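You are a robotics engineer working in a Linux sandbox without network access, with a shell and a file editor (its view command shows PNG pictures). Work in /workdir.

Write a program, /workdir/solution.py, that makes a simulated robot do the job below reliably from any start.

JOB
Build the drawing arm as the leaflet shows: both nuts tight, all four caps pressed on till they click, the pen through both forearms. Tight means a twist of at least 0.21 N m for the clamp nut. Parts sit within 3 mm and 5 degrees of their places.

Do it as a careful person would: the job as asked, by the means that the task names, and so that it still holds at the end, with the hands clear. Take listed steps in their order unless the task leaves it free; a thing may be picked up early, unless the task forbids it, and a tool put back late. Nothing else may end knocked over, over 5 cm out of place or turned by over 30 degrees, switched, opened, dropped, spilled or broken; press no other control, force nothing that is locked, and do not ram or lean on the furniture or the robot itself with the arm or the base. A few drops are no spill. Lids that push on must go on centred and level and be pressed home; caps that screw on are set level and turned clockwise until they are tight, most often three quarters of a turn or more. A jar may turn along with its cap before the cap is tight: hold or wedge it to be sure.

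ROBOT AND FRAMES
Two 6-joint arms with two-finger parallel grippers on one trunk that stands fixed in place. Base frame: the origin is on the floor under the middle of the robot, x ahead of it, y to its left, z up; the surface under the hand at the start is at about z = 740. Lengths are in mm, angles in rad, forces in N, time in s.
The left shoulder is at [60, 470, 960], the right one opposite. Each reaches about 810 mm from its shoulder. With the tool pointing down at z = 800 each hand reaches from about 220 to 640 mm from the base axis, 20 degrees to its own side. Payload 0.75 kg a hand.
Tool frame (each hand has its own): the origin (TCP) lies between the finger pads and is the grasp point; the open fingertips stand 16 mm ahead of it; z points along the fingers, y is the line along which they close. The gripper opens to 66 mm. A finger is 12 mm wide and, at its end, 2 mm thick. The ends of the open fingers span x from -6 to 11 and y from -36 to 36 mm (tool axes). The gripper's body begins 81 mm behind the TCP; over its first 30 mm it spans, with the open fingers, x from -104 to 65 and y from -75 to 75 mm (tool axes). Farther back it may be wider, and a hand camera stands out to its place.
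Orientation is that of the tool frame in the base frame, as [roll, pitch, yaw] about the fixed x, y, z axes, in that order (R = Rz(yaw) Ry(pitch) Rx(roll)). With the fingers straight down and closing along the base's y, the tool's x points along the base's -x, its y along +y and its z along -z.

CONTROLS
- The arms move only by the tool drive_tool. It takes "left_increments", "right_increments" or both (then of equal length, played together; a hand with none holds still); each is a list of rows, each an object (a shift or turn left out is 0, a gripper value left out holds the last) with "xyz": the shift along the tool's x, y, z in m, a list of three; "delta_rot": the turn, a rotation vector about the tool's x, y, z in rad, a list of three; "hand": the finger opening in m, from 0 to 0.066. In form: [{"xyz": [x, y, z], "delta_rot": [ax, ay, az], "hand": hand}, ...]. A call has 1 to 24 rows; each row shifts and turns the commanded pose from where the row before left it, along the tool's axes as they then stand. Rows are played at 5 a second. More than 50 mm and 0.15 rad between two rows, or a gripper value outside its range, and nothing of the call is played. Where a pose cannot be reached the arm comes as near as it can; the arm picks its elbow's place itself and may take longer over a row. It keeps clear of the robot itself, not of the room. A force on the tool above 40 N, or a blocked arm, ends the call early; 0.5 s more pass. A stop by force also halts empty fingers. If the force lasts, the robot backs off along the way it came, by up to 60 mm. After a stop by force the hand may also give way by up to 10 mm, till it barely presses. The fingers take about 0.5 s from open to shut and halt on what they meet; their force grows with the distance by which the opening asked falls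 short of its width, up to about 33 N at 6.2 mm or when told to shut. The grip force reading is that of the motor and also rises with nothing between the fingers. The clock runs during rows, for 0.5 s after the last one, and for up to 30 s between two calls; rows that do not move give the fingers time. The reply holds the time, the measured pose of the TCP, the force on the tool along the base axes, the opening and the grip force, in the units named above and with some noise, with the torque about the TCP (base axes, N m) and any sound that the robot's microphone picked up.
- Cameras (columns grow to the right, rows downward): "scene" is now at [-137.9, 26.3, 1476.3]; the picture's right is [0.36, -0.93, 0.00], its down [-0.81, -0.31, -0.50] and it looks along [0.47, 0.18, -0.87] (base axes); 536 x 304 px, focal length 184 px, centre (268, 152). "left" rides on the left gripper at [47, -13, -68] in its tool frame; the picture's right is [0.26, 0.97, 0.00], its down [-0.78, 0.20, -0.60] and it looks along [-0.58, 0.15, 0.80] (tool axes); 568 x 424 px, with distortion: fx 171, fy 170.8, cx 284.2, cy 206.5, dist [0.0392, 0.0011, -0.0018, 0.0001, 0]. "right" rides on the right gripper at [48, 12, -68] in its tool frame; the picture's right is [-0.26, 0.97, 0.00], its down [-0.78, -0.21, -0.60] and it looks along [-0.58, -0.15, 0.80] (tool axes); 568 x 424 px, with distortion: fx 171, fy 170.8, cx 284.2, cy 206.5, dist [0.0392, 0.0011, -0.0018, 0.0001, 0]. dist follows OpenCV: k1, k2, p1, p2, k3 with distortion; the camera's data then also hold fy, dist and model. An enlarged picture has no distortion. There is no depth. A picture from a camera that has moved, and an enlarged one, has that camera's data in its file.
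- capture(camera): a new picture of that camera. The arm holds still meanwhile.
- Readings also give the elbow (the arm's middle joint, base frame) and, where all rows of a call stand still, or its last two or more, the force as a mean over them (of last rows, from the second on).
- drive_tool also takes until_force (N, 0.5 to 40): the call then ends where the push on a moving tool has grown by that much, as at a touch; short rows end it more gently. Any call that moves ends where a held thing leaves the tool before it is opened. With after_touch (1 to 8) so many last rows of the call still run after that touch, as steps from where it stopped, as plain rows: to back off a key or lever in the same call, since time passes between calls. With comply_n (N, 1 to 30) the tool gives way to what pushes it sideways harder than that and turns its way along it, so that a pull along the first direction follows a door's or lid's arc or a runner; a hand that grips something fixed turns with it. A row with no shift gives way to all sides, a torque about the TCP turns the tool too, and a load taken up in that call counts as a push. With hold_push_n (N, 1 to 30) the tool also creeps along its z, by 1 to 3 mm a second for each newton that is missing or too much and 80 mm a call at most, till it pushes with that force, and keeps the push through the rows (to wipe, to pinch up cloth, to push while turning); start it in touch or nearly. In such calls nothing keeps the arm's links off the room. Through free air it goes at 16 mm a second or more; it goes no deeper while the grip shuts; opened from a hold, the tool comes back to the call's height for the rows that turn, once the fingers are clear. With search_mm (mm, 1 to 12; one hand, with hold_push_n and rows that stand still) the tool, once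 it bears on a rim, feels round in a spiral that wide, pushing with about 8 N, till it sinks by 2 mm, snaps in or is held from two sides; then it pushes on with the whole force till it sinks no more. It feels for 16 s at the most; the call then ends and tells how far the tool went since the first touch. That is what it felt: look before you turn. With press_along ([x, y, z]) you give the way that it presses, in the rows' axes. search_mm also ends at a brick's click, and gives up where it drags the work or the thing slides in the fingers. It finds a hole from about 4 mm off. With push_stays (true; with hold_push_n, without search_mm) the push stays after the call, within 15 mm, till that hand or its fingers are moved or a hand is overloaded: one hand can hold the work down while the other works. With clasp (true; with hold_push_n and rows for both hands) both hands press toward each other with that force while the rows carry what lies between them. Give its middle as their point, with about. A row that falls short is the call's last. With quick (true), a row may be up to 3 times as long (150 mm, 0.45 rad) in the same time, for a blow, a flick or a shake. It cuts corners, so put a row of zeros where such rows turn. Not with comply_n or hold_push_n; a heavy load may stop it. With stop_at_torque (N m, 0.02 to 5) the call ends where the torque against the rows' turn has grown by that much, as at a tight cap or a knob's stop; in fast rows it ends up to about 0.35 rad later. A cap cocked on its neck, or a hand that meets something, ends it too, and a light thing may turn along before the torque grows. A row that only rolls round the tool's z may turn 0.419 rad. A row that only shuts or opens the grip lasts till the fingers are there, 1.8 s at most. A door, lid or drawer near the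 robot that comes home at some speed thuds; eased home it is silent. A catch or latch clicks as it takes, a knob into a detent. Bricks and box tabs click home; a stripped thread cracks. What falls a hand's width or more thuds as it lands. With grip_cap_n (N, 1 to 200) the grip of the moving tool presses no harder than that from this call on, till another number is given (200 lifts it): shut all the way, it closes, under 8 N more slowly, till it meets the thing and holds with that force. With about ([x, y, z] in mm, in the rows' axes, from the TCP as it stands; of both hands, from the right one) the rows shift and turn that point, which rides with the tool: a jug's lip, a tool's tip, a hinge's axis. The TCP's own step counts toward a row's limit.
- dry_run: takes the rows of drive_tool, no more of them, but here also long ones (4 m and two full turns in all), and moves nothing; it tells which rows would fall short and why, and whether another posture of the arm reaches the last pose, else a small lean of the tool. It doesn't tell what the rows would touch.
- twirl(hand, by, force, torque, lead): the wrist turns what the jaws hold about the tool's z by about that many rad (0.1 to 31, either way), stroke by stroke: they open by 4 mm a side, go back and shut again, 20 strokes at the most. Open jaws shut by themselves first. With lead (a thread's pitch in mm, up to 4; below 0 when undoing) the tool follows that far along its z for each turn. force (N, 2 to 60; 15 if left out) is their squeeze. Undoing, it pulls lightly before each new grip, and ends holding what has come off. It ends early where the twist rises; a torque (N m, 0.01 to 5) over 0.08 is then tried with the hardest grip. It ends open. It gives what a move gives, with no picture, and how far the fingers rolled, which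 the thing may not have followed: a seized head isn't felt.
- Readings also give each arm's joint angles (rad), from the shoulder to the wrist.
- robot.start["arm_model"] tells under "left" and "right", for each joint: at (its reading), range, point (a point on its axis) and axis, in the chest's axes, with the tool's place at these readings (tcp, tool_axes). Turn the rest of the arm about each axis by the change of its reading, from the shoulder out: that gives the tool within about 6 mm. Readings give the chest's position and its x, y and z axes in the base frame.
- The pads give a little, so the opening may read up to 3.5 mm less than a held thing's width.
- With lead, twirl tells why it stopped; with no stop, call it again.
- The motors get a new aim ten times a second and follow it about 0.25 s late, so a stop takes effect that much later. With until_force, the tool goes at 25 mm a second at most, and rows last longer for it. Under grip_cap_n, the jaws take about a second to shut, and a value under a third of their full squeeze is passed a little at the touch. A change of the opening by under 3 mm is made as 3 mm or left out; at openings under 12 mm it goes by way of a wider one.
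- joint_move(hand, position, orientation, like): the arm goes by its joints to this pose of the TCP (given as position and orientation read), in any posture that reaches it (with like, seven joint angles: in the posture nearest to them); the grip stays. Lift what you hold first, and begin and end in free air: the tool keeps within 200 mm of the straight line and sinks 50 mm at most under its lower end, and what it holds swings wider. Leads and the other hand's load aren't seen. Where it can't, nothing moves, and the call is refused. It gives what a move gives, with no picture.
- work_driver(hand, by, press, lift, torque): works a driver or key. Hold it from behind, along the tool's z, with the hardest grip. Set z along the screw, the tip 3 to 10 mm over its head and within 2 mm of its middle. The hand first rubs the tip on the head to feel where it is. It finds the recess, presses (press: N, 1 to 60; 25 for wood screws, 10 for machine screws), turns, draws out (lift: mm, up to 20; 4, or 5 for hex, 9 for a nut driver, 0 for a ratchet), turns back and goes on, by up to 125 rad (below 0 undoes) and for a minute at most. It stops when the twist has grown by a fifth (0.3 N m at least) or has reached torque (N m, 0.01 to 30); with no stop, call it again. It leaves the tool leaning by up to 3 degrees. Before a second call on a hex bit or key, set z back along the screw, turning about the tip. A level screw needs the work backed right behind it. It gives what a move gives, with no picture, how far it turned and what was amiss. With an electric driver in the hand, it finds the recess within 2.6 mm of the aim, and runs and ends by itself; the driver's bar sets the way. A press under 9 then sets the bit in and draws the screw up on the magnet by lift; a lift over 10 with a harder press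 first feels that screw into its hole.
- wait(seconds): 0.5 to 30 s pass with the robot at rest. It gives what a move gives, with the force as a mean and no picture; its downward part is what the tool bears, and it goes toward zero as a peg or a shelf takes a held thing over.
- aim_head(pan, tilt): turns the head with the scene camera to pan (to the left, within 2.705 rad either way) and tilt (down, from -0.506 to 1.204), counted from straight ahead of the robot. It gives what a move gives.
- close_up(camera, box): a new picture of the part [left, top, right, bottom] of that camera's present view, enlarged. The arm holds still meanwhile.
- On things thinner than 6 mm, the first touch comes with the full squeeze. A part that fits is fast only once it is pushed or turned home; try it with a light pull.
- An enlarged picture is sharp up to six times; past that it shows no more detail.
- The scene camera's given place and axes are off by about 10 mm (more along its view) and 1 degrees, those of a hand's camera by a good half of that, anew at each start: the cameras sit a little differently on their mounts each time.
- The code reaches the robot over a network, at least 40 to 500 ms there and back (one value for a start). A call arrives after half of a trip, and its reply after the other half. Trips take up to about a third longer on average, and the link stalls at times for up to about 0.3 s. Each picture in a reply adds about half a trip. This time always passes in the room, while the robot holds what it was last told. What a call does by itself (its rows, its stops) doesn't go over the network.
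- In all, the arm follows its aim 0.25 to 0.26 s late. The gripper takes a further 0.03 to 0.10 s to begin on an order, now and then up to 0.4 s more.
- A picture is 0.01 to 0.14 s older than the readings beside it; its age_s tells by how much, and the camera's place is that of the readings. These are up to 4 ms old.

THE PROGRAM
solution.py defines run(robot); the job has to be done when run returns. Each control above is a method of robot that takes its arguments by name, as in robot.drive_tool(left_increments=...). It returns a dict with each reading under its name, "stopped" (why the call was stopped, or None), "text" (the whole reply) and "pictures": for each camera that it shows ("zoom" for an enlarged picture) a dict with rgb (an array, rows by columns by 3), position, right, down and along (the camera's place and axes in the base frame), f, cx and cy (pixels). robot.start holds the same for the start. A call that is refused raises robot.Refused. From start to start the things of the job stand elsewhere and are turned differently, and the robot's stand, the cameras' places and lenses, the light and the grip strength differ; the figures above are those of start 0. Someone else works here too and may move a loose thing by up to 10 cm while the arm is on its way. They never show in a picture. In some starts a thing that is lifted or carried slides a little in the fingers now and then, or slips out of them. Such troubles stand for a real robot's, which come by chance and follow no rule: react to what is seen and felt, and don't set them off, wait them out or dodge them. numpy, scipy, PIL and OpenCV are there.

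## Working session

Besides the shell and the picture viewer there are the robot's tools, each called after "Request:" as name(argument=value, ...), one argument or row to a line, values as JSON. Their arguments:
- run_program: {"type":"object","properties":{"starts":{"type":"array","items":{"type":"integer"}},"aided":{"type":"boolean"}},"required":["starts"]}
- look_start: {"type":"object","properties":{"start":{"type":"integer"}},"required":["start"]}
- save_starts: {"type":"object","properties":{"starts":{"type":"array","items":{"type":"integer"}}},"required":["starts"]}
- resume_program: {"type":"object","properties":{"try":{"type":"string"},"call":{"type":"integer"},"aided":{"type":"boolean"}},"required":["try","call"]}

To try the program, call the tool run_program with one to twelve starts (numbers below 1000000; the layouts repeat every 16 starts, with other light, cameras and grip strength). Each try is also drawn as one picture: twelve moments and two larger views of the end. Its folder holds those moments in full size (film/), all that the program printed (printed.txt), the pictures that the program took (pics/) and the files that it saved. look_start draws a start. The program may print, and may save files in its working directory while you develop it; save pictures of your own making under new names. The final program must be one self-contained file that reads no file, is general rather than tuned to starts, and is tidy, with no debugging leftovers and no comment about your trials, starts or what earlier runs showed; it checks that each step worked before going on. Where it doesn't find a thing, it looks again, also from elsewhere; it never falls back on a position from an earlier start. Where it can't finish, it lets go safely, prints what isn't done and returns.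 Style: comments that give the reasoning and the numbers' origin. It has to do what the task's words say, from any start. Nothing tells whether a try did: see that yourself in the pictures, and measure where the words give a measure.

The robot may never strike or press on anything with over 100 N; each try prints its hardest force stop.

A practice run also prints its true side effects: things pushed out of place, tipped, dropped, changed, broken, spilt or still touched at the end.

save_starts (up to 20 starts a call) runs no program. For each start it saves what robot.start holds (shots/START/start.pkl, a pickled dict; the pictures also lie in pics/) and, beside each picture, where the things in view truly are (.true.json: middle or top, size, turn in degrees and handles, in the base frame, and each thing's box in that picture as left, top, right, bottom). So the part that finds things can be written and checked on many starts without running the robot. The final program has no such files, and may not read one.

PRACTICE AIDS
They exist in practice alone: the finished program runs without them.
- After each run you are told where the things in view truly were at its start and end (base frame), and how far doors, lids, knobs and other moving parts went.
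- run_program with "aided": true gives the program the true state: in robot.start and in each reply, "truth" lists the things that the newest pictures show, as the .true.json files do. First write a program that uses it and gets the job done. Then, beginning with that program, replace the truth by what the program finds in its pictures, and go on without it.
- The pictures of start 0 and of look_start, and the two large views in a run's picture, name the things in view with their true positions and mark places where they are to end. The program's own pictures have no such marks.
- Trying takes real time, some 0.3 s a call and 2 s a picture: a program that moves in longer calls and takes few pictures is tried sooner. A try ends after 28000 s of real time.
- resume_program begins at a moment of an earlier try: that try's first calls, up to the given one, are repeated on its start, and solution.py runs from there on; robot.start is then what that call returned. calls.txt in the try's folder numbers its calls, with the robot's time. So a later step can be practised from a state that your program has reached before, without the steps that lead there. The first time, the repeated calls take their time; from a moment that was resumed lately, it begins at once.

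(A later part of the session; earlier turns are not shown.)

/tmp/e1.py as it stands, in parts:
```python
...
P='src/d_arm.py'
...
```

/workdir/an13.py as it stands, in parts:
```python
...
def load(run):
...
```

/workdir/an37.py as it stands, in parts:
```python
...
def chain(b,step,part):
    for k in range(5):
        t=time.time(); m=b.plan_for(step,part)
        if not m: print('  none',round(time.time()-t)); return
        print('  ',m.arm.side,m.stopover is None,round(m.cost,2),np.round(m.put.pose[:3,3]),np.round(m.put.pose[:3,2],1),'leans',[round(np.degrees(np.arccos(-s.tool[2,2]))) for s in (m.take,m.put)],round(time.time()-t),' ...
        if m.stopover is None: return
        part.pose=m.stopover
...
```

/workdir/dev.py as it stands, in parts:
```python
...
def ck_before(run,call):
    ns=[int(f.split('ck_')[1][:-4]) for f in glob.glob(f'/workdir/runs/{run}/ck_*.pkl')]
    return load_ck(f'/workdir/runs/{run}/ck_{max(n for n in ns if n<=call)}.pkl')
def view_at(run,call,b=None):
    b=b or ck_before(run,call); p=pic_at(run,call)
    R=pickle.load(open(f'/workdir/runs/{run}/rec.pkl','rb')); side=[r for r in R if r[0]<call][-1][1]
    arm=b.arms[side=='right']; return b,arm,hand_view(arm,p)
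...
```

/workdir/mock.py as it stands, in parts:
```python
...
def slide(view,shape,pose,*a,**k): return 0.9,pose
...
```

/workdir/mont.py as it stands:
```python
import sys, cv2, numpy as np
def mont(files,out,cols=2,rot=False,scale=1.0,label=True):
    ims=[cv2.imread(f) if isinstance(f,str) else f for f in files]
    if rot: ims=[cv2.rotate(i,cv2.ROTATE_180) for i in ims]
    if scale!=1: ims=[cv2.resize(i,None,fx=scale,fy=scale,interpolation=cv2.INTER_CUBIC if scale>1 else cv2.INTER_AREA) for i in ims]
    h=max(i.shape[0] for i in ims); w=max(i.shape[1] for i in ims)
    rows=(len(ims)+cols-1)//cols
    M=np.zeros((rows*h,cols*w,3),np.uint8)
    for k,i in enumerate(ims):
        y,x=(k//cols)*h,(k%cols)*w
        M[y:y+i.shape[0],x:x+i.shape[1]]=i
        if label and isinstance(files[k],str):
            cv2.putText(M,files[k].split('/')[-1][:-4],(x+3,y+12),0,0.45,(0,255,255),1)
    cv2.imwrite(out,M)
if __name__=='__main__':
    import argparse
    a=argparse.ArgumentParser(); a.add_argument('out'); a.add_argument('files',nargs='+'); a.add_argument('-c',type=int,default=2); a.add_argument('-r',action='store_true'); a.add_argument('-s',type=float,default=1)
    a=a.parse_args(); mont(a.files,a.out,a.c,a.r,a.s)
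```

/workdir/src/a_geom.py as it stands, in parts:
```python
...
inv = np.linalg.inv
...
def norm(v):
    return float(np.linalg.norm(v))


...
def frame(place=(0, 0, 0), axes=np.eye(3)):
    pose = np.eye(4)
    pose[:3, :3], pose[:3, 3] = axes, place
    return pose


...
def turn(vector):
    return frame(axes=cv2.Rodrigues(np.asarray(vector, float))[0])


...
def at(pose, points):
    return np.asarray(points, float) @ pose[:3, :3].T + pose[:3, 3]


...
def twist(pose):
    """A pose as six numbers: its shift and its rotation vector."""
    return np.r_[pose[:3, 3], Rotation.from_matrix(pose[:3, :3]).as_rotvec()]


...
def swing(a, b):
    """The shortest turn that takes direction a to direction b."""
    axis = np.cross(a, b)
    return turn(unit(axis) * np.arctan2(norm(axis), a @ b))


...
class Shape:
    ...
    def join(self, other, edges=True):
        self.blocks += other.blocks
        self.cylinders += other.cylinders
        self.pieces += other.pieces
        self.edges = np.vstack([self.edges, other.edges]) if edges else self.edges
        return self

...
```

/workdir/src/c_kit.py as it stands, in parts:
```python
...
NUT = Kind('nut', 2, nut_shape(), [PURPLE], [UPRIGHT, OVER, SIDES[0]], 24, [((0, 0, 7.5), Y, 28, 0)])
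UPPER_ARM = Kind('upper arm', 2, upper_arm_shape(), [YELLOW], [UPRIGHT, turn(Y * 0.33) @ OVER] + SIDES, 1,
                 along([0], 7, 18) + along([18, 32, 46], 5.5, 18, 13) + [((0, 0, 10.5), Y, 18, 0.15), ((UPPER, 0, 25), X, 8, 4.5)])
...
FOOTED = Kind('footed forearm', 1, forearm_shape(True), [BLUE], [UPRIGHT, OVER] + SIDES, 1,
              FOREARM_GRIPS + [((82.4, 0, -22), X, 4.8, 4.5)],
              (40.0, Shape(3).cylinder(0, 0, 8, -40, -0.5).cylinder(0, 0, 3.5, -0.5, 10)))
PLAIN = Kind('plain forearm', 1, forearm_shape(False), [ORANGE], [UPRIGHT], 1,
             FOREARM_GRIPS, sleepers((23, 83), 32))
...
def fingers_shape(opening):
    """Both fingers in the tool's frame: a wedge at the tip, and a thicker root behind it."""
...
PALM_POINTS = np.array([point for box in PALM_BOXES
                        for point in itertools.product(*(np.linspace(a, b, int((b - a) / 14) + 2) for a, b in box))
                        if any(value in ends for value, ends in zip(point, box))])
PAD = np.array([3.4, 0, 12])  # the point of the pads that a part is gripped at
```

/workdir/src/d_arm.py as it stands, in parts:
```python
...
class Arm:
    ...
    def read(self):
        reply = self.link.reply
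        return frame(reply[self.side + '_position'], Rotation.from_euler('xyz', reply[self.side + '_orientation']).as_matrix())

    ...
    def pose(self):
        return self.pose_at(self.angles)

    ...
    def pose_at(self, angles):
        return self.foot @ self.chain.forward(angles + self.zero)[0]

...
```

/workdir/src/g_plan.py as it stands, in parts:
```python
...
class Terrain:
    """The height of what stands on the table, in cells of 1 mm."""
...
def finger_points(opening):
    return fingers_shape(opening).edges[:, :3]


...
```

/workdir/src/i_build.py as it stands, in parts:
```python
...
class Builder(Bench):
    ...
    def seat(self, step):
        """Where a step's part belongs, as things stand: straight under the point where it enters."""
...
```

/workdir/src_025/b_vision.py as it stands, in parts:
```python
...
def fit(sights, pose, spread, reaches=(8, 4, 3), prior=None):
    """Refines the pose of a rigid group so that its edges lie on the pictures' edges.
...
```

```bash
cd /workdir && python3 mont.py v/a.png runs/026_start16/n0473_inspect.jpg runs/026_start16/n0521_inspect.jpg runs/026_start16/n0663_inspect.jpg runs/026_start16/film/08_995s.png runs/026_start16/film/09_1240s.png runs/026_start16/film/11_1788s.png -c 3 -s 1; awk '$1>=469 && $1<=506' runs/026_start16/calls.txt | cut -c1-150 | head -40
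```

```text
469 1160.4 s close_up
470 1176.4 s joint_move
471 1182.2 s drive_tool
472 1183.6 s drive_tool
473 1183.9 s close_up
474 1199.6 s drive_tool
475 1201.8 s drive_tool
476 1204.1 s drive_tool
477 1206.0 s drive_tool
478 1207.4 s drive_tool
479 1209.3 s drive_tool
480 1210.9 s drive_tool
481 1216.8 s drive_tool
482 1217.1 s close_up
483 1217.6 s close_up
484 1221.9 s drive_tool
485 1229.3 s drive_tool
486 1232.4 s drive_tool
487 1234.6 s drive_tool
488 1236.3 s drive_tool
489 1237.9 s drive_tool
490 1239.6 s drive_tool
491 1241.3 s drive_tool
492 1242.9 s drive_tool
493 1244.6 s drive_tool
494 1246.2 s drive_tool
495 1247.9 s drive_tool
496 1249.5 s drive_tool
497 1251.2 s drive_tool
498 1252.9 s drive_tool
499 1254.3 s drive_tool
500 1256.0 s drive_tool
501 1257.6 s drive_tool
502 1259.3 s drive_tool
503 1260.9 s drive_tool
504 1262.6 s drive_tool
505 1264.0 s drive_tool
506 1268.1 s drive_tool
```

View /workdir/v/a.png

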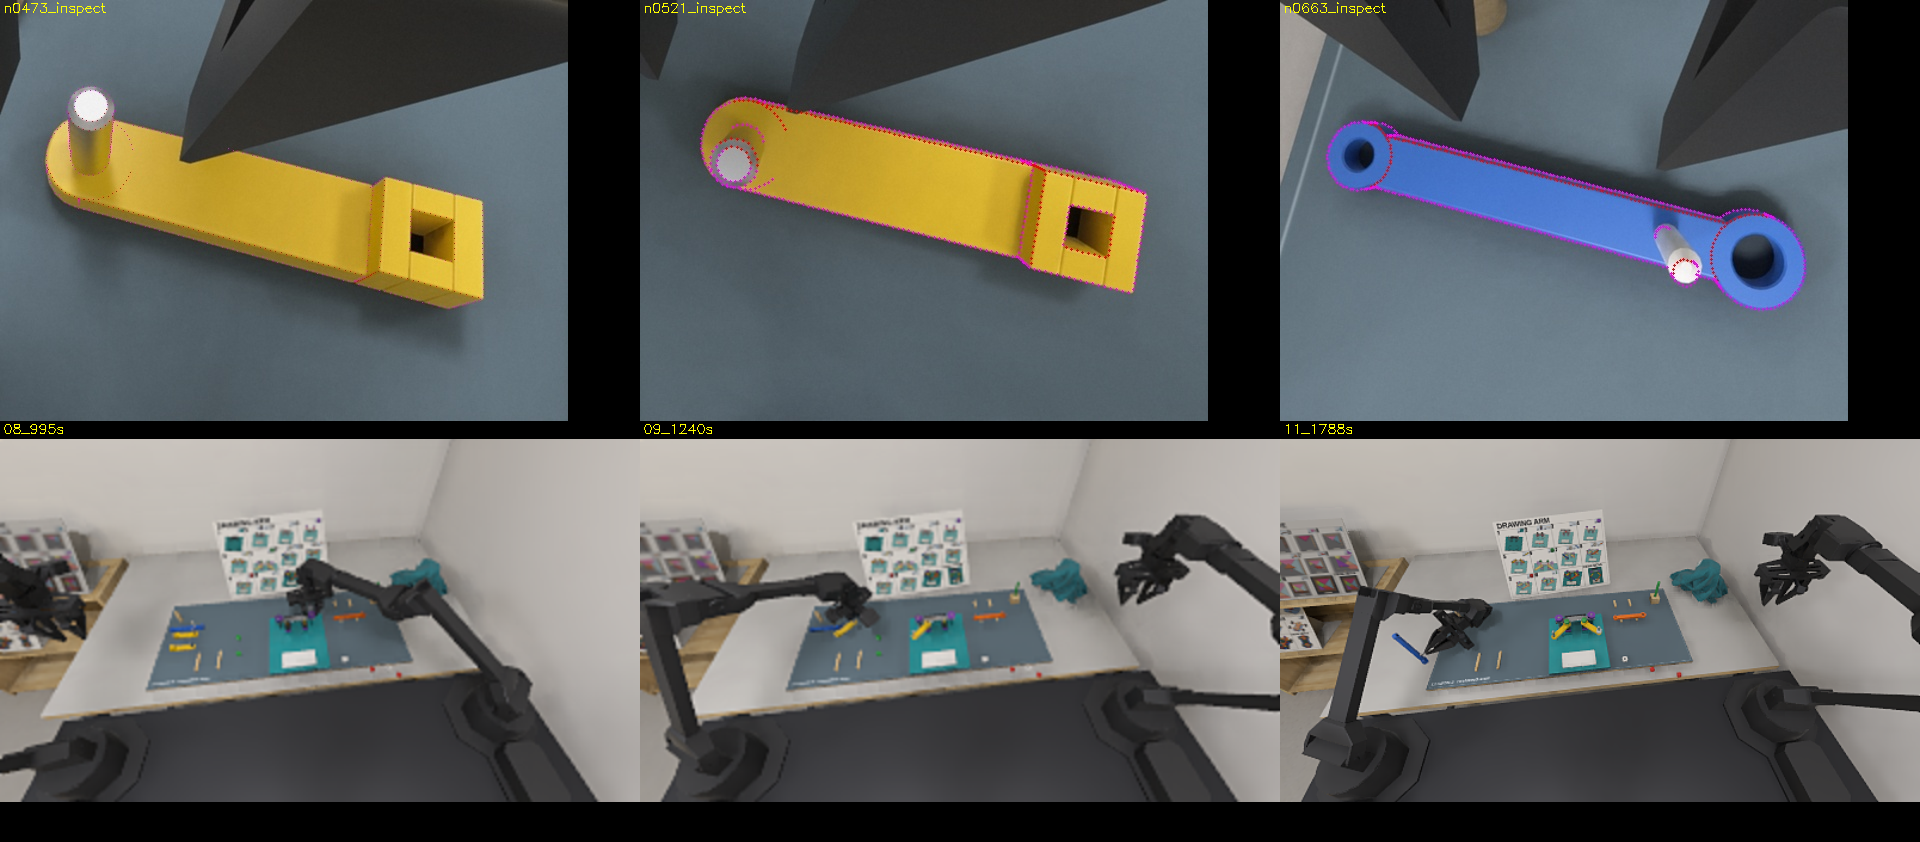

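```bash
cd /workdir && python3 - <<'E'
import cv2,glob,numpy as np
ims=[]
for f in sorted(glob.glob('runs/026_start16/film/*'))[:9]:
    im=cv2.imread(f); im=cv2.resize(im[100:300,60:400],None,fx=1.8,fy=1.8); cv2.putText(im,f.split('/')[-1],(5,20),0,0.7,(0,255,255),2); ims.append(im)
cv2.imwrite('v/a.png',np.vstack([np.hstack(ims[i:i+3]) for i in (0,3,6)]))
E
grep -E "TASK|move|CHECK" runs/026_start16/log.txt | head -42 | cut -c1-90
```

```text
61 CHECKPOINT set up t 138 cpu 45
61 TASK bring the base within reach
91 CHECKPOINT bring the base within reach t 258 cpu 60
91 TASK fit the left servo
102 move left True 0.53 lean -15.00 [0.0 0.0 20.0] 36 36
119 CHECKPOINT fit the left servo t 323 cpu 62
119 TASK fit the right servo
132 move right True 0.98 lean -15.00 [0.0 0.0 20.0] 36 36
147 CHECKPOINT fit the right servo t 389 cpu 72
147 TASK fit the slate
160 move left True 0.06 lean 5.00 [0.0 0.0 5.5] 66 66
172 CHECKPOINT fit the slate t 441 cpu 74
172 TASK fit the clamp bar
185 move right True 1.54 lean -25.00 [0.0 0.0 5.5] 34 34
201 CHECKPOINT fit the clamp bar t 499 cpu 77
201 TASK fit the left nut
213 move left True 0.96 lean -5.00 [0.0 0.0 7.5] 44 44
228 CHECKPOINT fit the left nut t 556 cpu 80
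228 TASK run the left nut down
302 CHECKPOINT run the left nut down t 737 cpu 83
302 TASK fit the right nut
315 move right True 1.44 lean -10.00 [0.0 0.0 7.5] 44 44
329 CHECKPOINT fit the right nut t 795 cpu 87
329 TASK run the right nut down
387 CHECKPOINT run the right nut down t 941 cpu 89
387 TASK tighten the right nut
420 CHECKPOINT tighten the right nut t 1056 cpu 90
420 TASK tighten the left nut
440 CHECKPOINT tighten the left nut t 1097 cpu 91
440 TASK fit the left upper arm
450 move left True 0.98 lean -15.00 [0.0 0.0 10.5] 34 25
469 CHECKPOINT fit the left upper arm t 1160 cpu 95
469 TASK fit the right upper arm
480 move left True 5.54 lean 20.00 [65.0 0.0 25.0] 24 24
518 TASK fit the right upper arm
527 move left True 5.03 lean 30.00 [65.0 0.0 25.0] 24 24
545 CHECKPOINT fit the right upper arm t 1376 cpu 173
545 TASK fit the left shaft cap
556 move left True 0.17 lean 10.00 [0.0 0.0 6.5] 34 34
573 CHECKPOINT fit the left shaft cap t 1434 cpu 175
573 TASK fit the right shaft cap
586 move left False 1.42 lean -38.54 [0.0 0.0 6.5] 34 34
```

View /workdir/v/a.png

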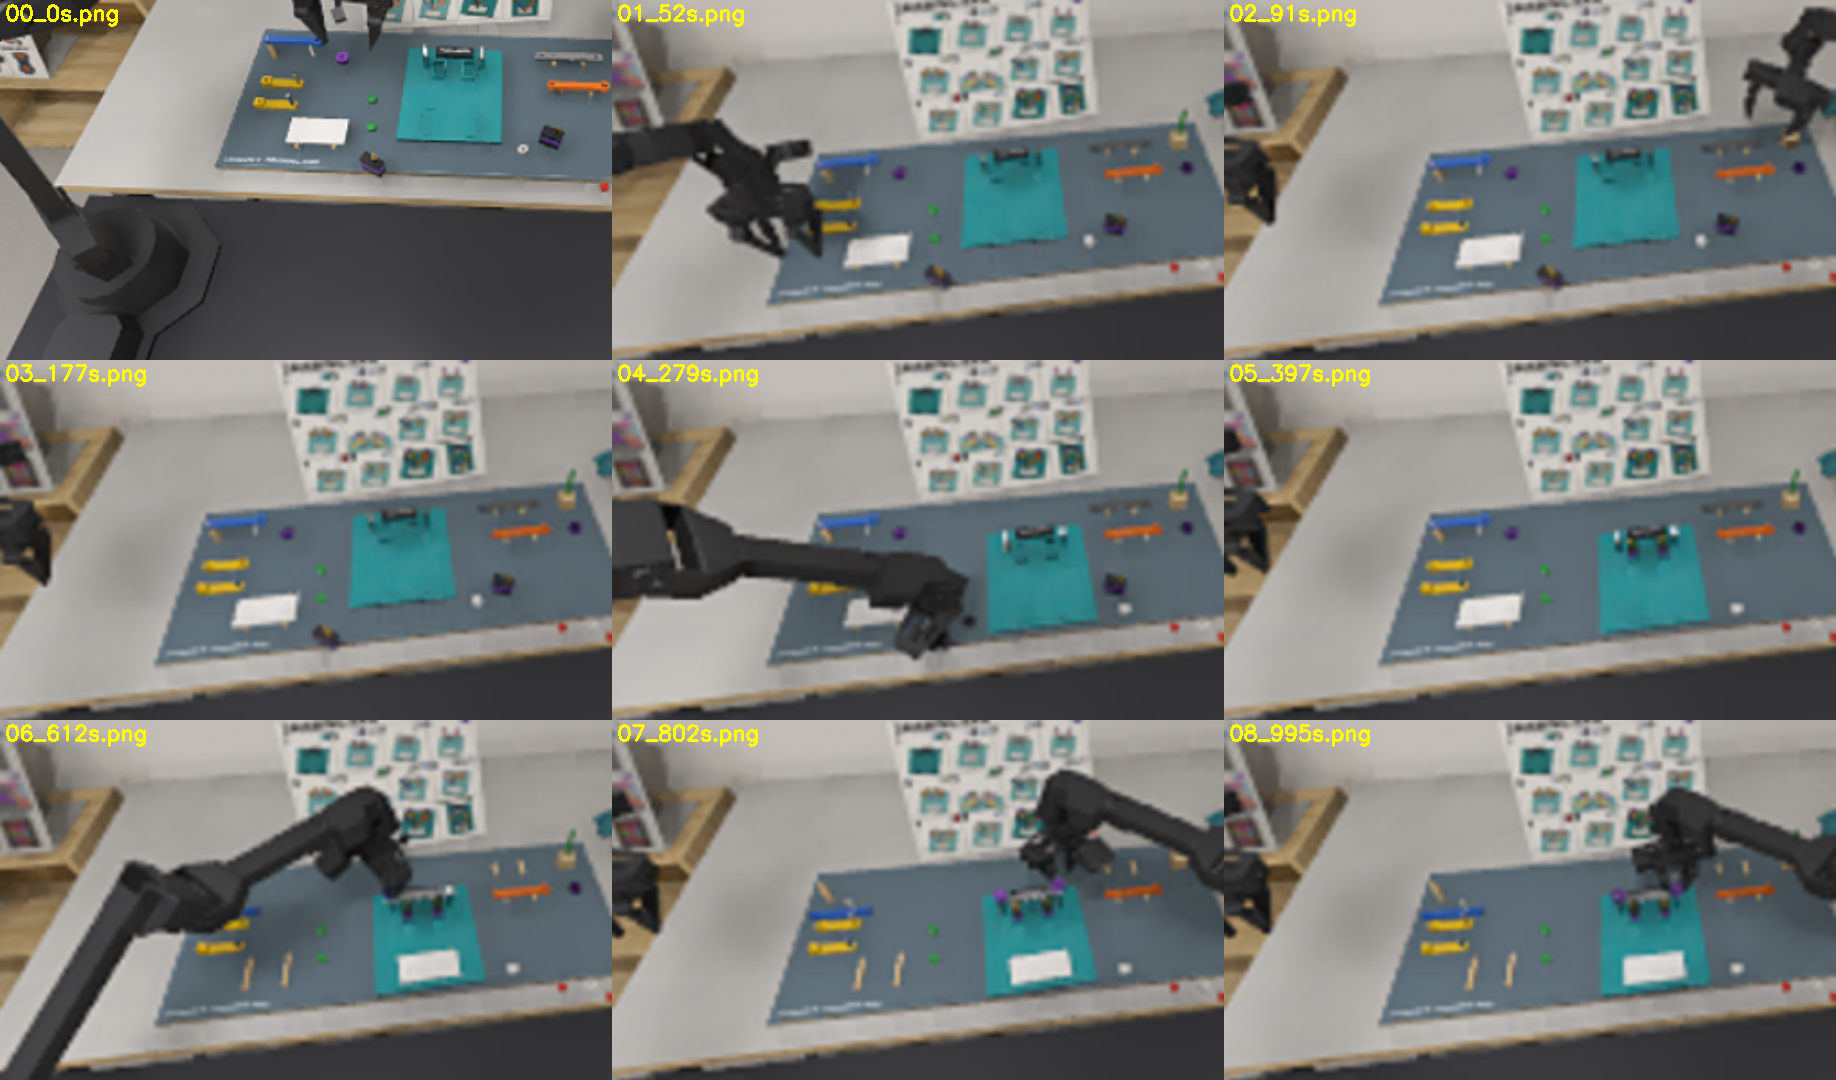

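```bash
cd /workdir && awk '$1>=201 && $1<=216' runs/026_start16/log.txt | cut -c1-130; awk '$1>=201 && $1<=216' runs/026_start16/calls.txt | tr '\n' ';'; cat > an40.py <<'E'
from dev import *
b=ck_before('026_start16',202); R=pickle.load(open('runs/026_start16/rec.pkl','rb'))
T=Terrain(b.world); w=b.world
blue=[p for p in w.parts if p.kind is FOOTED][0]; pts=at(blue.pose,blue.shape.edges[:,:3])
for r in R:
    if 147<=r[0]<=216 and r[1]=='left':
        a=b.arms[0]; P=a.pose_at(r[3]); hand=at(P,np.vstack([PALM_POINTS,finger_points(44)]))
        d=np.linalg.norm(hand[:,None]-pts[None],axis=2).min()
        print(r[0],P[:3,3].round(),P[:3,2].round(2),P[:3,0].round(2),'dist to blue',round(d),r[4])
print([p.pose[:3,3] for p in w.parts if p.kind is NUT])
E
python3 an40.py; ls runs/026_start16/n02[01]*
```

```text
201 base 0.91 [-0.2 0.4 -0.1 0.1 -0.2 -0.2]
201 after 0.99 [-0.0 -0.5 0.3] [2.3 0.2]
201 CHECKPOINT fit the clamp bar t 499 cpu 77
201 TASK fit the left nut
207 inspect nut 0.93 [-2.2 -1.0 0.1 -0.1 0.2 -1.4]
209 settled 1 [0.3 1.4 -1.1] push -0.21 bias [-0.8 9.0 -2.2 4.2 1.8 -1.0]
212 grip 24.90 miss [1.0 -0.5 -0.3 0.1 -0.0 -0.3] [-0.4 -0.1 -0.4 -0.1 0.2 0.0]
213 move left True 0.96 lean -5.00 [0.0 0.0 7.5] 44 44
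216 load nut 0.83 [-0.0 0.1 0.3 -0.0 0.2 0.0] 0.83
216 base 0.86 [0.8 0.4 -0.0 -0.1 0.1 0.1]
216 room 0.63 85.56 1.60
201 499.5 s close_up;202 501.9 s joint_move;203 507.6 s drive_tool;204 508.6 s drive_tool;205 509.7 s joint_move;206 515.2 s drive_tool;207 515.5 s close_up;208 520.1 s drive_tool;209 522.3 s drive_tool;210 524.0 s drive_tool;211 525.5 s drive_tool;212 527.2 s drive_tool;213 528.8 s drive_tool;214 533.1 s drive_tool;215 533.5 s close_up;216 534.0 s close_up;151 [360. 297. 830.] [ 0.01  0.09 -1.  ] [-0.01  1.    0.09] dist to blue 159 [-3.6, 3.0, 1.9]
153 [359. 298. 798.] [ 0.02  0.08 -1.  ] [-0.    1.    0.08] dist to blue 137 [0.8, -1.1, 3.4]
154 [359. 298. 789.] [ 0.01  0.09 -1.  ] [-0.01  1.    0.09] dist to blue 132 [-5.9, 3.4, 3.4]
155 [355. 299. 786.] [ 0.01  0.09 -1.  ] [-0.    1.    0.09] dist to blue 133 [-5.3, 2.4, 2.9]
156 [357. 298. 781.] [ 0.02  0.09 -1.  ] [-0.    1.    0.09] dist to blue 130 [-1.7, 1.6, 3.2]
157 [356. 299. 775.] [ 0.01  0.09 -1.  ] [-0.01  1.    0.09] dist to blue 127 [-1.4, 1.2, 4.2]
158 [353. 300. 775.] [-0.01  0.1  -1.  ] [-0.01  1.    0.1 ] dist to blue 128 [-3.9, 2.2, 2.2]
159 [354. 300. 775.] [-0.   0.1 -1. ] [-0.01  1.    0.1 ] dist to blue 127 [0.4, -0.7, 2.5]
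160 [354. 299. 788.] [-0.    0.09 -1.  ] [-0.01  1.    0.09] dist to blue 134 [0.3, -1.2, -5.1]
162 [339.  21. 790.] [ 0.   -0.09 -1.  ] [ 0.02 -1.    0.09] dist to blue 278 [-1.2, 2.0, 2.0]
165 [329.   7. 793.] [ 0.  -0.1 -1. ] [ 0.02 -1.    0.1 ] dist to blue 295 [-6.0, 9.1, 0.5]
166 [331.   7. 786.] [ 0.   -0.1  -0.99] [ 0.03 -0.99  0.1 ] dist to blue 292 [2.0, -3.0, 2.7]
167 [330.   8. 782.] [ 0.   -0.1  -0.99] [ 0.03 -0.99  0.1 ] dist to blue 291 [1.7, -2.6, 2.1]
168 [330.   8. 778.] [ 0.  -0.1 -1. ] [ 0.03 -0.99  0.1 ] dist to blue 291 [-0.9, 0.6, 2.4]
169 [330.   7. 777.] [ 0.   -0.1  -0.99] [ 0.03 -0.99  0.1 ] dist to blue 291 [-0.6, 0.2, 3.7]
170 [330.   8. 807.] [ 0.   -0.1  -0.99] [ 0.03 -0.99  0.1 ] dist to blue 297 [1.1, -1.9, -4.6]
174 [ 279.  499. 1032.] [ 0.    0.01 -1.  ] [-1. -0. -0.] dist to blue 343 [6.0, 0.1, 0.5]
206 [531. 281. 805.] [ 0.08 -0.03 -1.  ] [-0.92  0.38 -0.08] dist to blue 23 [0.8, -0.2, 2.7]
208 [542. 293. 793.] [ 0.08  0.01 -1.  ] [-0.99 -0.11 -0.08] dist to blue 8 [2.2, -1.3, 2.7]
209 [543. 291. 786.] [ 0.08  0.01 -1.  ] [-0.99 -0.11 -0.08] dist to blue 7 [-9.6, 1.8, 3.0]
210 [545. 293. 775.] [ 0.09  0.02 -1.  ] [-0.99 -0.11 -0.09] dist to blue 2 [-0.4, 1.4, 3.1]
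211 [544. 292. 769.] [ 0.08  0.01 -1.  ] [-0.99 -0.1  -0.09] dist to blue 2 [-4.2, 1.4, 2.4]
212 [544. 292. 769.] [ 0.08  0.01 -1.  ] [-0.99 -0.1  -0.08] dist to blue 2 [-4.4, 2.0, 2.0]
213 [545. 292. 784.] [ 0.09  0.   -1.  ] [-0.99 -0.1  -0.09] dist to blue 5 [6.5, -2.1, -4.2]
214 [486.  67. 848.] [ 0.06 -0.05 -1.  ] [-0.72  0.69 -0.08] dist to blue 224 [-11.5, 12.2, 0.0]
[array([ 488.59, -316.31,  750.  ]), array([546.1 , 293.63, 749.96])]
runs/026_start16/n0201_after.jpg
runs/026_start16/n0201_base.jpg
runs/026_start16/n0207_inspect.jpg
runs/026_start16/n0216_base.jpg
runs/026_start16/n0216_load.jpg
```

```bash
cd /workdir && cat > an40.py <<'E'
from dev import *
b=ck_before('026_start16',660); R=pickle.load(open('runs/026_start16/rec.pkl','rb'))
for r in R:
    if 660<=r[0]<=700 and r[1]=='left':
        a=b.arms[0]; P=a.pose_at(r[3])
        print(r[0],P[:3,3].round(),P[:3,2].round(2),P[:3,0].round(2),r[3].round(2),'wrist',at(P,a.chain.wrist_in_tool).round(),r[4])
E
python3 an40.py; awk '$1>=674 && $1<=686' runs/026_start16/calls.txt | cut -c1-250
```

```text
662 [536. 403. 824.] [-0.45  0.   -0.89] [-0.89 -0.01  0.45] [0.11 0.97 0.87 0.09 1.71 0.18] wrist [ 626.  403. 1003.] [-14.4, 1.6, 1.2]
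664 [509. 374. 818.] [-0.44  0.01 -0.9 ] [-0.9   0.    0.44] [0.18 0.86 1.09 0.11 1.58 0.22] wrist [596. 373. 997.] [3.0, 0.0, 2.9]
665 [508. 376. 810.] [-0.44  0.01 -0.9 ] [-0.9  -0.01  0.44] [0.17 0.87 1.1  0.11 1.56 0.22] wrist [595. 373. 990.] [0.4, -1.0, 2.8]
666 [508. 377. 798.] [-0.44  0.01 -0.9 ] [-0.9  -0.01  0.44] [0.17 0.9  1.1  0.11 1.54 0.22] wrist [596. 374. 977.] [2.2, -0.5, 3.4]
667 [506. 378. 789.] [-0.45  0.02 -0.89] [-0.89 -0.    0.45] [0.17 0.91 1.1  0.1  1.53 0.21] wrist [596. 374. 967.] [-3.3, 1.5, 2.8]
668 [507. 377. 788.] [-0.44  0.01 -0.9 ] [-0.9  -0.    0.44] [0.17 0.91 1.1  0.11 1.52 0.21] wrist [595. 375. 967.] [-1.7, -0.3, 2.4]
669 [507. 377. 787.] [-0.44  0.01 -0.9 ] [-0.9  -0.    0.44] [0.17 0.92 1.1  0.11 1.52 0.21] wrist [595. 375. 966.] [-9.4, 1.6, 2.9]
670 [506. 377. 799.] [-0.45  0.01 -0.89] [-0.89  0.    0.45] [0.17 0.9  1.1  0.11 1.55 0.21] wrist [596. 375. 978.] [1.5, 0.4, -5.4]
672 [351. 225. 789.] [-0.66 -0.38 -0.65] [ 0.56  0.32 -0.76] [ 0.38  0.76  1.62  0.69  1.37 -2.52] wrist [482. 301. 918.] [-6.2, 3.1, 3.2]
680 [553. 360. 976.] [0.48 0.01 0.88] [ 0.88  0.02 -0.48] [ 0.27  1.    1.69 -2.92  2.16  3.04] wrist [457. 358. 801.] [6.1, -1.9, -7.5]
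686 [359. 462. 913.] [-0.66  0.75 -0.01] [-0.73 -0.65  0.19] [ 0.34  0.78  1.6  -0.6   2.16  1.01] wrist [492. 313. 915.] [3.8, -0.4, -8.7]
700 [553. 361. 973.] [0.51 0.01 0.86] [ 0.86  0.03 -0.51] [ 0.27  1.    1.71 -2.92  2.15  3.04] wrist [452. 359. 800.] [5.3, -1.7, -9.2]
674 1703.4 s drive_tool
675 1709.1 s drive_tool
676 1714.8 s drive_tool
677 1720.5 s drive_tool
678 1722.5 s drive_tool
679 1723.5 s joint_move
680 1726.0 s drive_tool
681 1733.0 s drive_tool
682 1737.5 s drive_tool
683 1738.6 s joint_move
684 1740.3 s drive_tool
685 1741.4 s joint_move
686 1743.9 s drive_tool
```

View /workdir/runs/026_start16/film/11_1788s.png

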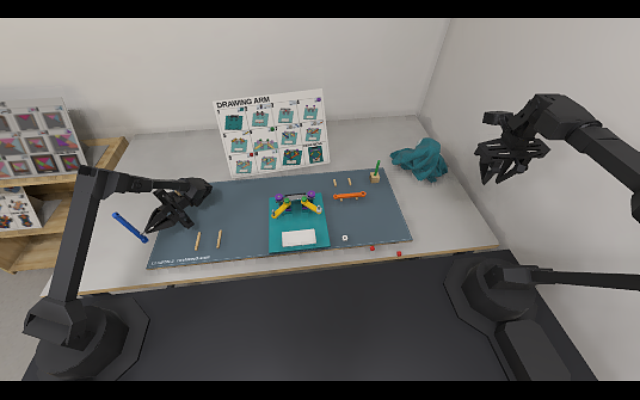

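```bash
cd /workdir
cat src/b_vision.py | sed -n 60,188p
```

```text
def camera_pose(picture):
    axes = np.array([picture['right'], picture['down'], picture['along']]).T
    return frame(picture['position'], Rotation.from_matrix(axes).as_matrix())


def edge_samples(view, shape, pose, blockers=()):
    """Visible edge samples: points in the shape's frame, pixels, outward pixel normals, outline flags."""
    to_camera = inv(view.pose) @ pose
    point, tangent, outline = shape.seen_edges(inv(to_camera)[:3, 3])
    seen = at(to_camera, point)
    pixel = view.pixels(seen)
    along = view.pixels(at(to_camera, point + 0.1 * tangent)) - pixel
    # An edge that points nearly at the camera is too short in the picture to be measured.
    keep = view.inside(pixel) & (seen[:, 2] > 10) & (np.linalg.norm(along, axis=1) > 0.025 * view.f / seen[:, 2])
    for other, other_pose, margin in [*view.blockers, *blockers]:
        index = np.flatnonzero(keep)
        keep[index] = ~other.hides(at(inv(other_pose) @ pose, point[index]),
                                   at(inv(other_pose), view.pose[:3, 3]), margin)
    normal = unit(along[:, ::-1] * [-1, 1])
    return point[keep], pixel[keep], normal[keep], outline[keep]


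def edge_candidates(view, pixel, normal, reach):
    """The four clearest colour steps along each normal: their offsets (px) and strengths (0 to 1)."""
    offsets = np.arange(-reach - 2, reach + 3, 1.0)
    line = pixel[:, None] + offsets[:, None] * normal[:, None]
    side = normal[:, None, ::-1] * [1, -1]
    colour = sum(view.sample(line + k * side) for k in (-1.5, 0, 1.5)) / 3
    step = np.linalg.norm(colour[:, 2:] - colour[:, :-2], axis=2)
    # Steps in a dark place are smaller, so they are measured against the brightness there.
    contrast = step / (colour[:, 1:-1].mean(2) + 40)
    a, b, c = step[:, :-2], step[:, 1:-1], step[:, 2:]
    peak = (b > a) & (b >= c)
    strength = np.where(peak, contrast[:, 1:-1], 0)
    place = offsets[2:-2] + 0.5 * (a - c) / np.minimum(a - 2 * b + c, -1e-6)
    best = np.argsort(-strength, axis=1)[:, :4]
    strength = np.take_along_axis(strength, best, 1)
    return np.take_along_axis(place, best, 1), np.clip((strength - 0.03) / 0.15, 0, 1)


def fit(sights, pose, spread, reaches=(8, 4, 3), prior=None):
    """Refines the pose of a rigid group so that its edges lie on the pictures' edges.

    sights: (view, shape, the shape's pose in the group, blockers) for each shape and picture.
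    spread: the doubt of the prior pose along and about the group's axes (mm, rad).
    Returns the pose, the share of the edge samples that found an edge within about a pixel, and
    the information (inverse covariance) of the pose in the group's axes.
    """
    prior = pose if prior is None else prior
    stiffness = np.diag(1 / np.square(np.maximum(spread, 1e-5)))
    share, hessian = 0.0, stiffness
    for reach in reaches:
        matches = []
        for view, shape, offset, blockers in sights:
            point, pixel, normal, _ = edge_samples(view, shape, pose @ offset, blockers)
            if len(point):
                matches.append((view, at(offset, point), pixel, normal) + edge_candidates(view, pixel, normal, reach))
        if not matches:
            return pose, 0.0, stiffness
        for width in np.geomspace(max(reach / 2, 1.0), max(reach / 5, 0.6), 5):
            hessian, gradient = stiffness.copy(), stiffness @ twist(inv(pose) @ prior)
            hits = []
            for view, point, pixel, normal, place, strength in matches:
                to_camera = inv(view.pose) @ pose
                seen = at(to_camera, point)
                miss = place - ((view.pixels(seen) - pixel) * normal).sum(1, keepdims=True)
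                weight = strength * np.exp(-0.5 * (miss / width) ** 2)
                hits.append(((strength > 0.05) & (np.abs(miss) < 1.3)).any(1))
                weight /= weight.sum(1, keepdims=True) + 0.15
                slope = np.c_[normal, -(normal * seen[:, :2]).sum(1) / seen[:, 2]] * view.f / seen[:, 2:]
                slope = slope @ to_camera[:3, :3]
                jacobian = np.c_[slope, np.cross(point, slope)]
                # Neighbouring samples share their errors, so each counts as if good to 2 px only.
                hessian += jacobian.T @ (jacobian * weight.sum(1, keepdims=True)) / (2 * max(width, 1)) ** 2
                gradient += jacobian.T @ (weight * miss).sum(1) / (2 * max(width, 1)) ** 2
            pose = pose @ untwist(np.linalg.solve(hessian, gradient))
            share = float(np.concatenate(hits).mean())
    return pose, share, hessian


def edge_maps(view, step):
    """For eight directions, how clear an edge of that direction lies at or next to each pixel (0 to 1)."""
    if step not in view.responses:
        small = cv2.resize(view.smooth, None, fx=1 / step, fy=1 / step, interpolation=cv2.INTER_AREA)
        across, down = (cv2.Sobel(small, -1, *order) / 4 for order in ((1, 0), (0, 1)))
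        maps = []
        for angle in np.arange(8) * np.pi / 8:
            c, s = math.cos(angle), math.sin(angle)
            response = np.linalg.norm(c * across + s * down, axis=2) - np.linalg.norm(c * down - s * across, axis=2)
            response = cv2.dilate(np.clip(response / (small.mean(2) + 40) / 0.2, 0, 1), np.ones((3, 3)))
            maps.append(np.pad(cv2.GaussianBlur(response, (0, 0), 1.2), 64))
        view.responses[step] = maps
    return view.responses[step]


def slide(view, shape, pose, reach, blockers=(), level=True):
    """Shifts a shape across the picture, by up to reach mm, to where it lies best on edges: (score, pose).

    It keeps its height, or with level false its distance from the camera.
    """
    _, pixel, normal, _ = edge_samples(view, shape, pose, blockers)
    if len(pixel) < 10:
        return 0.0, pose
    depth = at(inv(view.pose) @ pose, shape.corners.mean(0))[2]
    step = 1 if np.ptp(pixel, axis=0).max() < 60 else 2
    n = int(np.clip(reach * view.f / depth / step, 1, 60))
    maps, every = edge_maps(view, step), len(pixel) // 300 + 1
    sector = np.round(np.arctan2(normal[:, 1], normal[:, 0]) * 8 / np.pi).astype(int) % 8
    corner = np.round((pixel + 0.5) / step - 0.5).astype(int) + 64 - n
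    score = np.mean([maps[k][v:v + 2 * n + 1, u:u + 2 * n + 1] for k, (u, v) in zip(sector[::every], corner[::every])], 0)
    v, u = np.unravel_index(score.argmax(), score.shape)
    move = view.pose[:3, :2] @ [u - n, v - n] * step * depth / view.f
    sight = unit(at(pose, shape.corners.mean(0)) + move - view.pose[:3, 3])
    if level and sight[2] < -0.2:
        move -= sight * move[2] / sight[2]
    return float(score.max()), frame(move) @ pose


def stitch(pictures):
    """One picture from enlarged ones that a camera took without moving."""
    f = min(picture['f'] for picture in pictures)
    spans = np.array([(np.array([[0, 0], p['rgb'].shape[1::-1]]) - [p['cx'], p['cy']]) * f / p['f'] for p in pictures])
    centre, size = -spans[:, 0].min(0), (spans[:, 1].max(0) - spans[:, 0].min(0)).astype(int)
    rgb = np.zeros((size[1], size[0], 3), np.uint8)
    for p in pictures:
        scale = f / p['f']
        warp = np.c_[scale * np.eye(2), centre - scale * np.array([p['cx'], p['cy']])]
        cv2.warpAffine(p['rgb'], warp, tuple(size), rgb, borderMode=cv2.BORDER_TRANSPARENT)
    return {**pictures[0], 'rgb': rgb, 'f': f, 'cx': centre[0], 'cy': centre[1]}
```

```bash
cd /workdir && for s in 17 19 20 21 23 24 25 26 44; do echo "== $s"; awk '/TASK fit the (footed|plain)/{p=1} /TASK fit the left (ring|elbow)/{p=0} /TASK press/{p=0} p' runs/026_start$s/log.txt | grep -E " (move|load|rubbed|after|HEARD)" | awk '{if($2=="rubbed") printf "r%s/%s ",$5,$6; else if($2=="move") printf "\n%s %s %s ",$1,$3,$8; else if($2=="load") printf "L%s(%s) ",$1,$5; else if ($2=="after") printf "after %s %s %s %s %s",$4,$5,$6,$7,$8; else printf "%s ",$3}'; echo; done
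```

```text
== 17

591 left [22.0 L594(0.90) pop r16.0]/5.07 r14.6]/7.26 r15.2]/3.20 r14.0]/6.11 L607(0.70) L610(0.91) r15.2]/7.24 r14.6]/4.16 r12.7]/9.16 r12.2]/6.26 L624(0.70) L627(0.86) r12.7]/1.05 after [0.1 -0.6 -1.3] [3.5 -0.2]
753 right [22.0 L758(0.86) r8.6]/1.30 after [0.3 0.5 -0.0] [1.3 -2.1]
== 19

690 left [22.0 L693(0.92) after [-0.0 -0.6 0.6] [1.8 0.2]
747 right [22.0 L752(0.86) r8.4]/1.31 after [0.4 0.2 0.3] [1.8 -0.8]
== 20

840 left [22.0 L843(0.89) after [0.2 -0.1 -2.0] [2.1 -0.3]
== 21

698 left [22.0 L701(0.91) after [0.3 -0.7 -0.9] [1.8 -0.4]
755 right [22.0 L759(0.96) after [0.7 0.2 -0.2] [1.9 -0.4]
== 23

612 left [22.0 L616(0.90) pop r18.2]/0.11 after [0.4 -0.6 -0.7] [2.7 -0.9]
736 right [22.0 L741(0.85) after [0.6 0.3 0.3] [2.2 -1.2]
== 24

715 left [22.0 L718(0.92) after [0.4 -0.5 -1.1] [2.2 -0.4]
770 right [22.0 L774(0.94) after [0.1 0.2 0.7] [3.8 -0.7]
== 25

743 left [22.0 L746(0.90) after [1.4 1.2 -2.2] [1.9 -0.5]
799 right [22.0 L804(0.80) after [0.5 0.9 -1.9] [1.9 -0.3]
== 26

669 left [22.0 L673(0.95) after [0.4 -0.7 -0.2] [2.2 0.1]
732 right [22.0 L737(0.81) r0.5]/0.63 after [0.5 0.3 -0.4] [3.0 0.5]
== 44

714 left [22.0 L717(0.93) after [1.2 0.7 -1.7] [1.2 -0.5]
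773 right [22.0 L777(0.98) r6.4]/-0.96 r-0.9]/-0.40 after [0.9 -0.4 -0.9] [3.5 0.7]
```

```bash
cd /workdir && cat > an42.py <<'E'
from dev import *
import re
from concurrent.futures import ProcessPoolExecutor
cases=[(17,594),(17,610),(17,627),(17,758),(19,693),(19,752),(20,843),(21,701),(21,759),(23,616),(23,741),(24,718),(24,774),(25,746),(25,804),(26,673),(26,737),(44,717),(44,777)]
def one(case):
    s,c=case; run=f'026_start{s}'; L=open(f'runs/{run}/log.txt').read().split('\n')
    line=[l for l in L if l.startswith(f'{c} load')][0]; kind=FOOTED if 'footed' in line else PLAIN
    op=float([l for l in L if ' grip ' in l and int(l.split()[0])<c][-1].split()[2])
    b,arm,v1=view_at(run,c); _,_,v0=view_at(run,c-1,b)
    for v in (v0,v1): v.blockers=[(fingers_shape(round(op+1.2)),v.tool,0.0)]
    step=[t for t in b.steps if t.kind is kind][0]; seat=b.seat(step)
    # nominal: part as at the seat's attitude, gripped at 22
    pad=v1.tool@frame(PAD); best=None
    R=seat[:3,:3]; line_=R[:,1]*np.sign(R[:,1]@pad[:3,1]); R=swing(line_,pad[:3,1])[:3,:3]@R
    start=frame(pad[:3,3]-R@[22,0,6],R); offset=inv(pad)@start; out=[]
    for tilt in (-0.08,-0.04,0,0.04,0.08):
        s0=slide(v1,kind.shape,pad@turn(Y*tilt)@offset,4,level=False)[1]@inv(offset)
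        pose,share,H=fit([(v,kind.shape,offset,()) for v in (v1,v0)],s0,(3,0.3,3,0.004,0.1,0.02),(12,8,4,3),pad)
        P=pose@offset; out.append((share,np.degrees(np.arcsin(-P[2,0])),np.degrees(np.sqrt(np.linalg.inv(H)[4,4])),*twist(inv(pad)@pose)[[0,2]]))
    return s,c,kind.name,np.array(sorted(out,reverse=True))[:3].round(2).tolist()
with ProcessPoolExecutor(8) as ex:
    for r in ex.map(one,cases): print(*r)
E
nproc; python3 an42.py
```

```text
2
17 594 footed forearm [[0.88, 4.28, 0.86, 1.58, -0.33], [0.87, 4.28, 0.86, 1.57, -0.34], [0.87, 4.23, 0.86, 1.52, -0.33]]
17 610 footed forearm [[0.9, 4.82, 0.88, 1.2, -0.32], [0.9, 4.82, 0.88, 1.2, -0.32], [0.9, 4.76, 0.89, 1.03, -0.34]]
17 627 footed forearm [[0.98, 1.62, 0.93, 1.61, -0.29], [0.97, 1.65, 0.92, 1.64, -0.28], [0.97, 1.65, 0.92, 1.64, -0.28]]
17 758 plain forearm [[0.7, -0.71, 0.34, -0.34, -1.12], [0.7, -0.72, 0.34, -0.34, -1.12], [0.7, -0.72, 0.34, -0.34, -1.12]]
19 693 footed forearm [[0.89, 1.41, 0.61, 1.36, -4.47], [0.89, 1.37, 0.61, 1.36, -4.47], [0.88, 1.4, 0.61, 1.35, -4.46]]
19 752 plain forearm [[0.77, -1.29, 0.36, -0.81, -2.01], [0.77, -1.29, 0.36, -0.81, -2.01], [0.77, -1.29, 0.36, -0.81, -2.0]]
20 843 footed forearm [[0.89, 1.02, 0.64, 0.73, -1.63], [0.88, 1.14, 0.64, 0.72, -1.6], [0.88, 1.04, 0.65, 0.75, -1.65]]
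21 701 footed forearm [[0.85, -0.24, 0.69, -0.21, -0.7], [0.85, -0.24, 0.69, -0.21, -0.7], [0.85, -0.24, 0.69, -0.21, -0.7]]
21 759 plain forearm [[0.8, -0.29, 0.67, -0.06, -0.18], [0.8, -0.22, 0.68, -0.03, -0.2], [0.8, -0.2, 0.67, -0.05, -0.17]]
23 616 footed forearm [[0.89, -0.21, 0.97, 0.76, -1.91], [0.88, -0.2, 0.97, 0.66, -1.94], [0.88, -0.25, 0.96, 0.75, -1.93]]
23 741 plain forearm [[0.71, -0.87, 0.39, 0.63, -0.76], [0.71, -0.87, 0.39, 0.63, -0.76], [0.71, -0.87, 0.39, 0.63, -0.76]]
24 718 footed forearm [[0.82, -1.08, 0.49, -0.43, 0.39], [0.82, -1.09, 0.49, -0.43, 0.4], [0.81, -1.08, 0.49, -0.4, 0.37]]
24 774 plain forearm [[0.89, 1.47, 1.01, 0.04, -1.14], [0.89, 1.48, 1.01, 0.05, -1.14], [0.88, 1.47, 1.01, 0.05, -1.14]]
25 746 footed forearm [[0.91, -0.19, 0.87, 0.77, -0.45], [0.9, -0.11, 0.87, -1.22, -0.48], [0.9, -0.14, 0.88, -0.74, -0.45]]
25 804 plain forearm [[0.73, -0.77, 0.41, 0.64, -0.59], [0.73, -0.77, 0.41, 0.64, -0.6], [0.73, -0.78, 0.41, 0.64, -0.6]]
26 673 footed forearm [[0.88, 0.83, 0.71, 0.21, 0.25], [0.88, 0.83, 0.71, 0.22, 0.24], [0.88, 0.83, 0.71, 0.22, 0.25]]
26 737 plain forearm [[0.83, 2.8, 0.21, 0.11, -0.14], [0.83, 2.8, 0.21, 0.11, -0.14], [0.83, 2.8, 0.21, 0.11, -0.14]]
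44 717 footed forearm [[0.84, -1.14, 0.88, -0.01, -1.22], [0.84, -1.14, 0.88, -0.01, -1.24], [0.83, -1.08, 0.88, -0.0, -1.25]]
44 777 plain forearm [[0.92, 4.05, 0.92, 0.09, -1.07], [0.92, 4.04, 0.92, 0.08, -1.07], [0.92, 4.04, 0.92, 0.09, -1.07]]
```

```bash
cd /workdir && cat > an43.py <<'E'
from dev import *
from concurrent.futures import ProcessPoolExecutor
cases=[]
for s in (16,17,19,20,21,23,24,25,26,44):
    L=open(f'runs/026_start{s}/log.txt').read().split('\n'); cur=None
    for l in L:
        w=l.split()
        if len(w)<2: continue
        if w[1]=='TASK': task=' '.join(w[4:]); cur=None
        if w[1]=='grip': op=float(w[2])
        if w[1]=='move' and 'upper arm' in task and w[3]=='True':
            g=[float(x) for x in l.split('[')[1].split(']')[0].split()]; cur=dict(s=s,task=task,g=g,op=op,c=None,rubs=[],lean=w[6]); cases.append(cur)
        if cur and w[1]=='load' and cur['c'] is None: cur['c']=int(w[0])
        if cur and w[1]=='rubbed': cur['rubs'].append(float(w[4][:-1]))
def one(k):
    s,c=k['s'],k['c']; run=f'026_start{s}'; kind=UPPER_ARM
    if k['g'][0]>60 or c is None: return None
    b,arm,v1=view_at(run,c); _,_,v0=view_at(run,c-1,b)
    for v in (v0,v1): v.blockers=[(fingers_shape(round(k['op']+1.2)),v.tool,0.0)]
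    step=[t for t in b.steps if t.name==k['task']][0]; seat=b.seat(step)
    pad=v1.tool@frame(PAD)
    R=seat[:3,:3]; line_=R[:,1]*np.sign(R[:,1]@pad[:3,1]); R=swing(line_,pad[:3,1])[:3,:3]@R
    start=frame(pad[:3,3]-R@k['g'],R); offset=inv(pad)@start; out=[]
    for tilt in (-0.04,0,0.04):
        s0=slide(v1,kind.shape,pad@turn(Y*tilt)@offset,4,level=False)[1]@inv(offset)
        pose,share,H=fit([(v,kind.shape,offset,()) for v in (v1,v0)],s0,(3,0.3,3,0.004,0.1,0.02),(12,8,4,3),pad)
        P=pose@offset; out.append((share,np.degrees(np.arcsin(-P[2,0])),np.degrees(np.sqrt(np.linalg.inv(H)[4,4])),*twist(inv(pad)@pose)[[0,2]]))
    return s,c,k['task'],k['g'],k['lean'],np.array(sorted(out,reverse=True))[0].round(2).tolist(),k['rubs']
with ProcessPoolExecutor(2) as ex:
    for r in ex.map(one,cases):
        if r: print(*r)
E
python3 an43.py
```

```text
16 454 left upper arm [0.0, 0.0, 10.5] -15.00 [0.91, -0.33, 0.17, -1.07, 0.63] [9.5]
17 442 left upper arm [0.0, 0.0, 10.5] -15.00 [0.92, -0.49, 0.14, -0.35, 1.9] [15.3, 10.9]
19 481 left upper arm [18.0, 0.0, 5.5] -10.00 [0.79, 0.13, 0.08, 0.36, -0.65] [7.6]
19 532 right upper arm [0.0, 0.0, 10.5] -5.00 [0.89, 0.08, 0.31, 0.23, 0.17] [7.1, 1.7]
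20 638 left upper arm [0.0, 0.0, 10.5] -10.00 [0.91, 2.27, 0.26, 0.8, 0.18] [18.0, 15.7, 8.3]
20 708 right upper arm [0.0, 0.0, 10.5] -20.00 [0.92, -0.37, 0.13, -1.73, -1.45] [14.4, 14.4, 6.9]
21 521 left upper arm [18.0, 0.0, 5.5] -10.00 [0.84, -0.39, 0.09, 1.08, -0.79] [8.7, 5.5, 3.5, 1.2]
21 574 right upper arm [0.0, 0.0, 10.5] -5.00 [0.88, -1.02, 0.27, 0.0, -0.57] [16.7, 9.0]
23 472 left upper arm [18.0, 0.0, 5.5] -10.00 [0.81, -0.06, 0.11, -1.29, -0.41] [8.3]
24 559 left upper arm [18.0, 0.0, 5.5] -10.00 [0.9, -0.56, 0.07, -0.63, -0.21] []
24 606 right upper arm [0.0, 0.0, 10.5] -5.00 [0.77, 0.09, 0.33, 0.31, 0.77] [11.9]
25 553 left upper arm [18.0, 0.0, 5.5] -15.00 [0.82, 0.03, 0.1, 0.93, -0.51] [13.3, 8.0, 1.4]
26 502 left upper arm [18.0, 0.0, 5.5] -15.00 [0.76, 4.63, 0.1, 0.31, -1.34] []
26 550 right upper arm [18.0, 0.0, 5.5] -10.00 [0.93, -0.13, 0.09, -0.34, -0.44] []
44 516 left upper arm [18.0, 0.0, 5.5] -10.00 [0.82, -0.25, 0.11, -0.03, -0.64] [9.7, 7.1, 5.3, 2.6, 13.3]
44 580 right upper arm [18.0, 0.0, 5.5] -5.00 [0.78, 0.2, 0.13, -0.6, -0.3] [10.9, 8.1, 3.4, 0.8]
```

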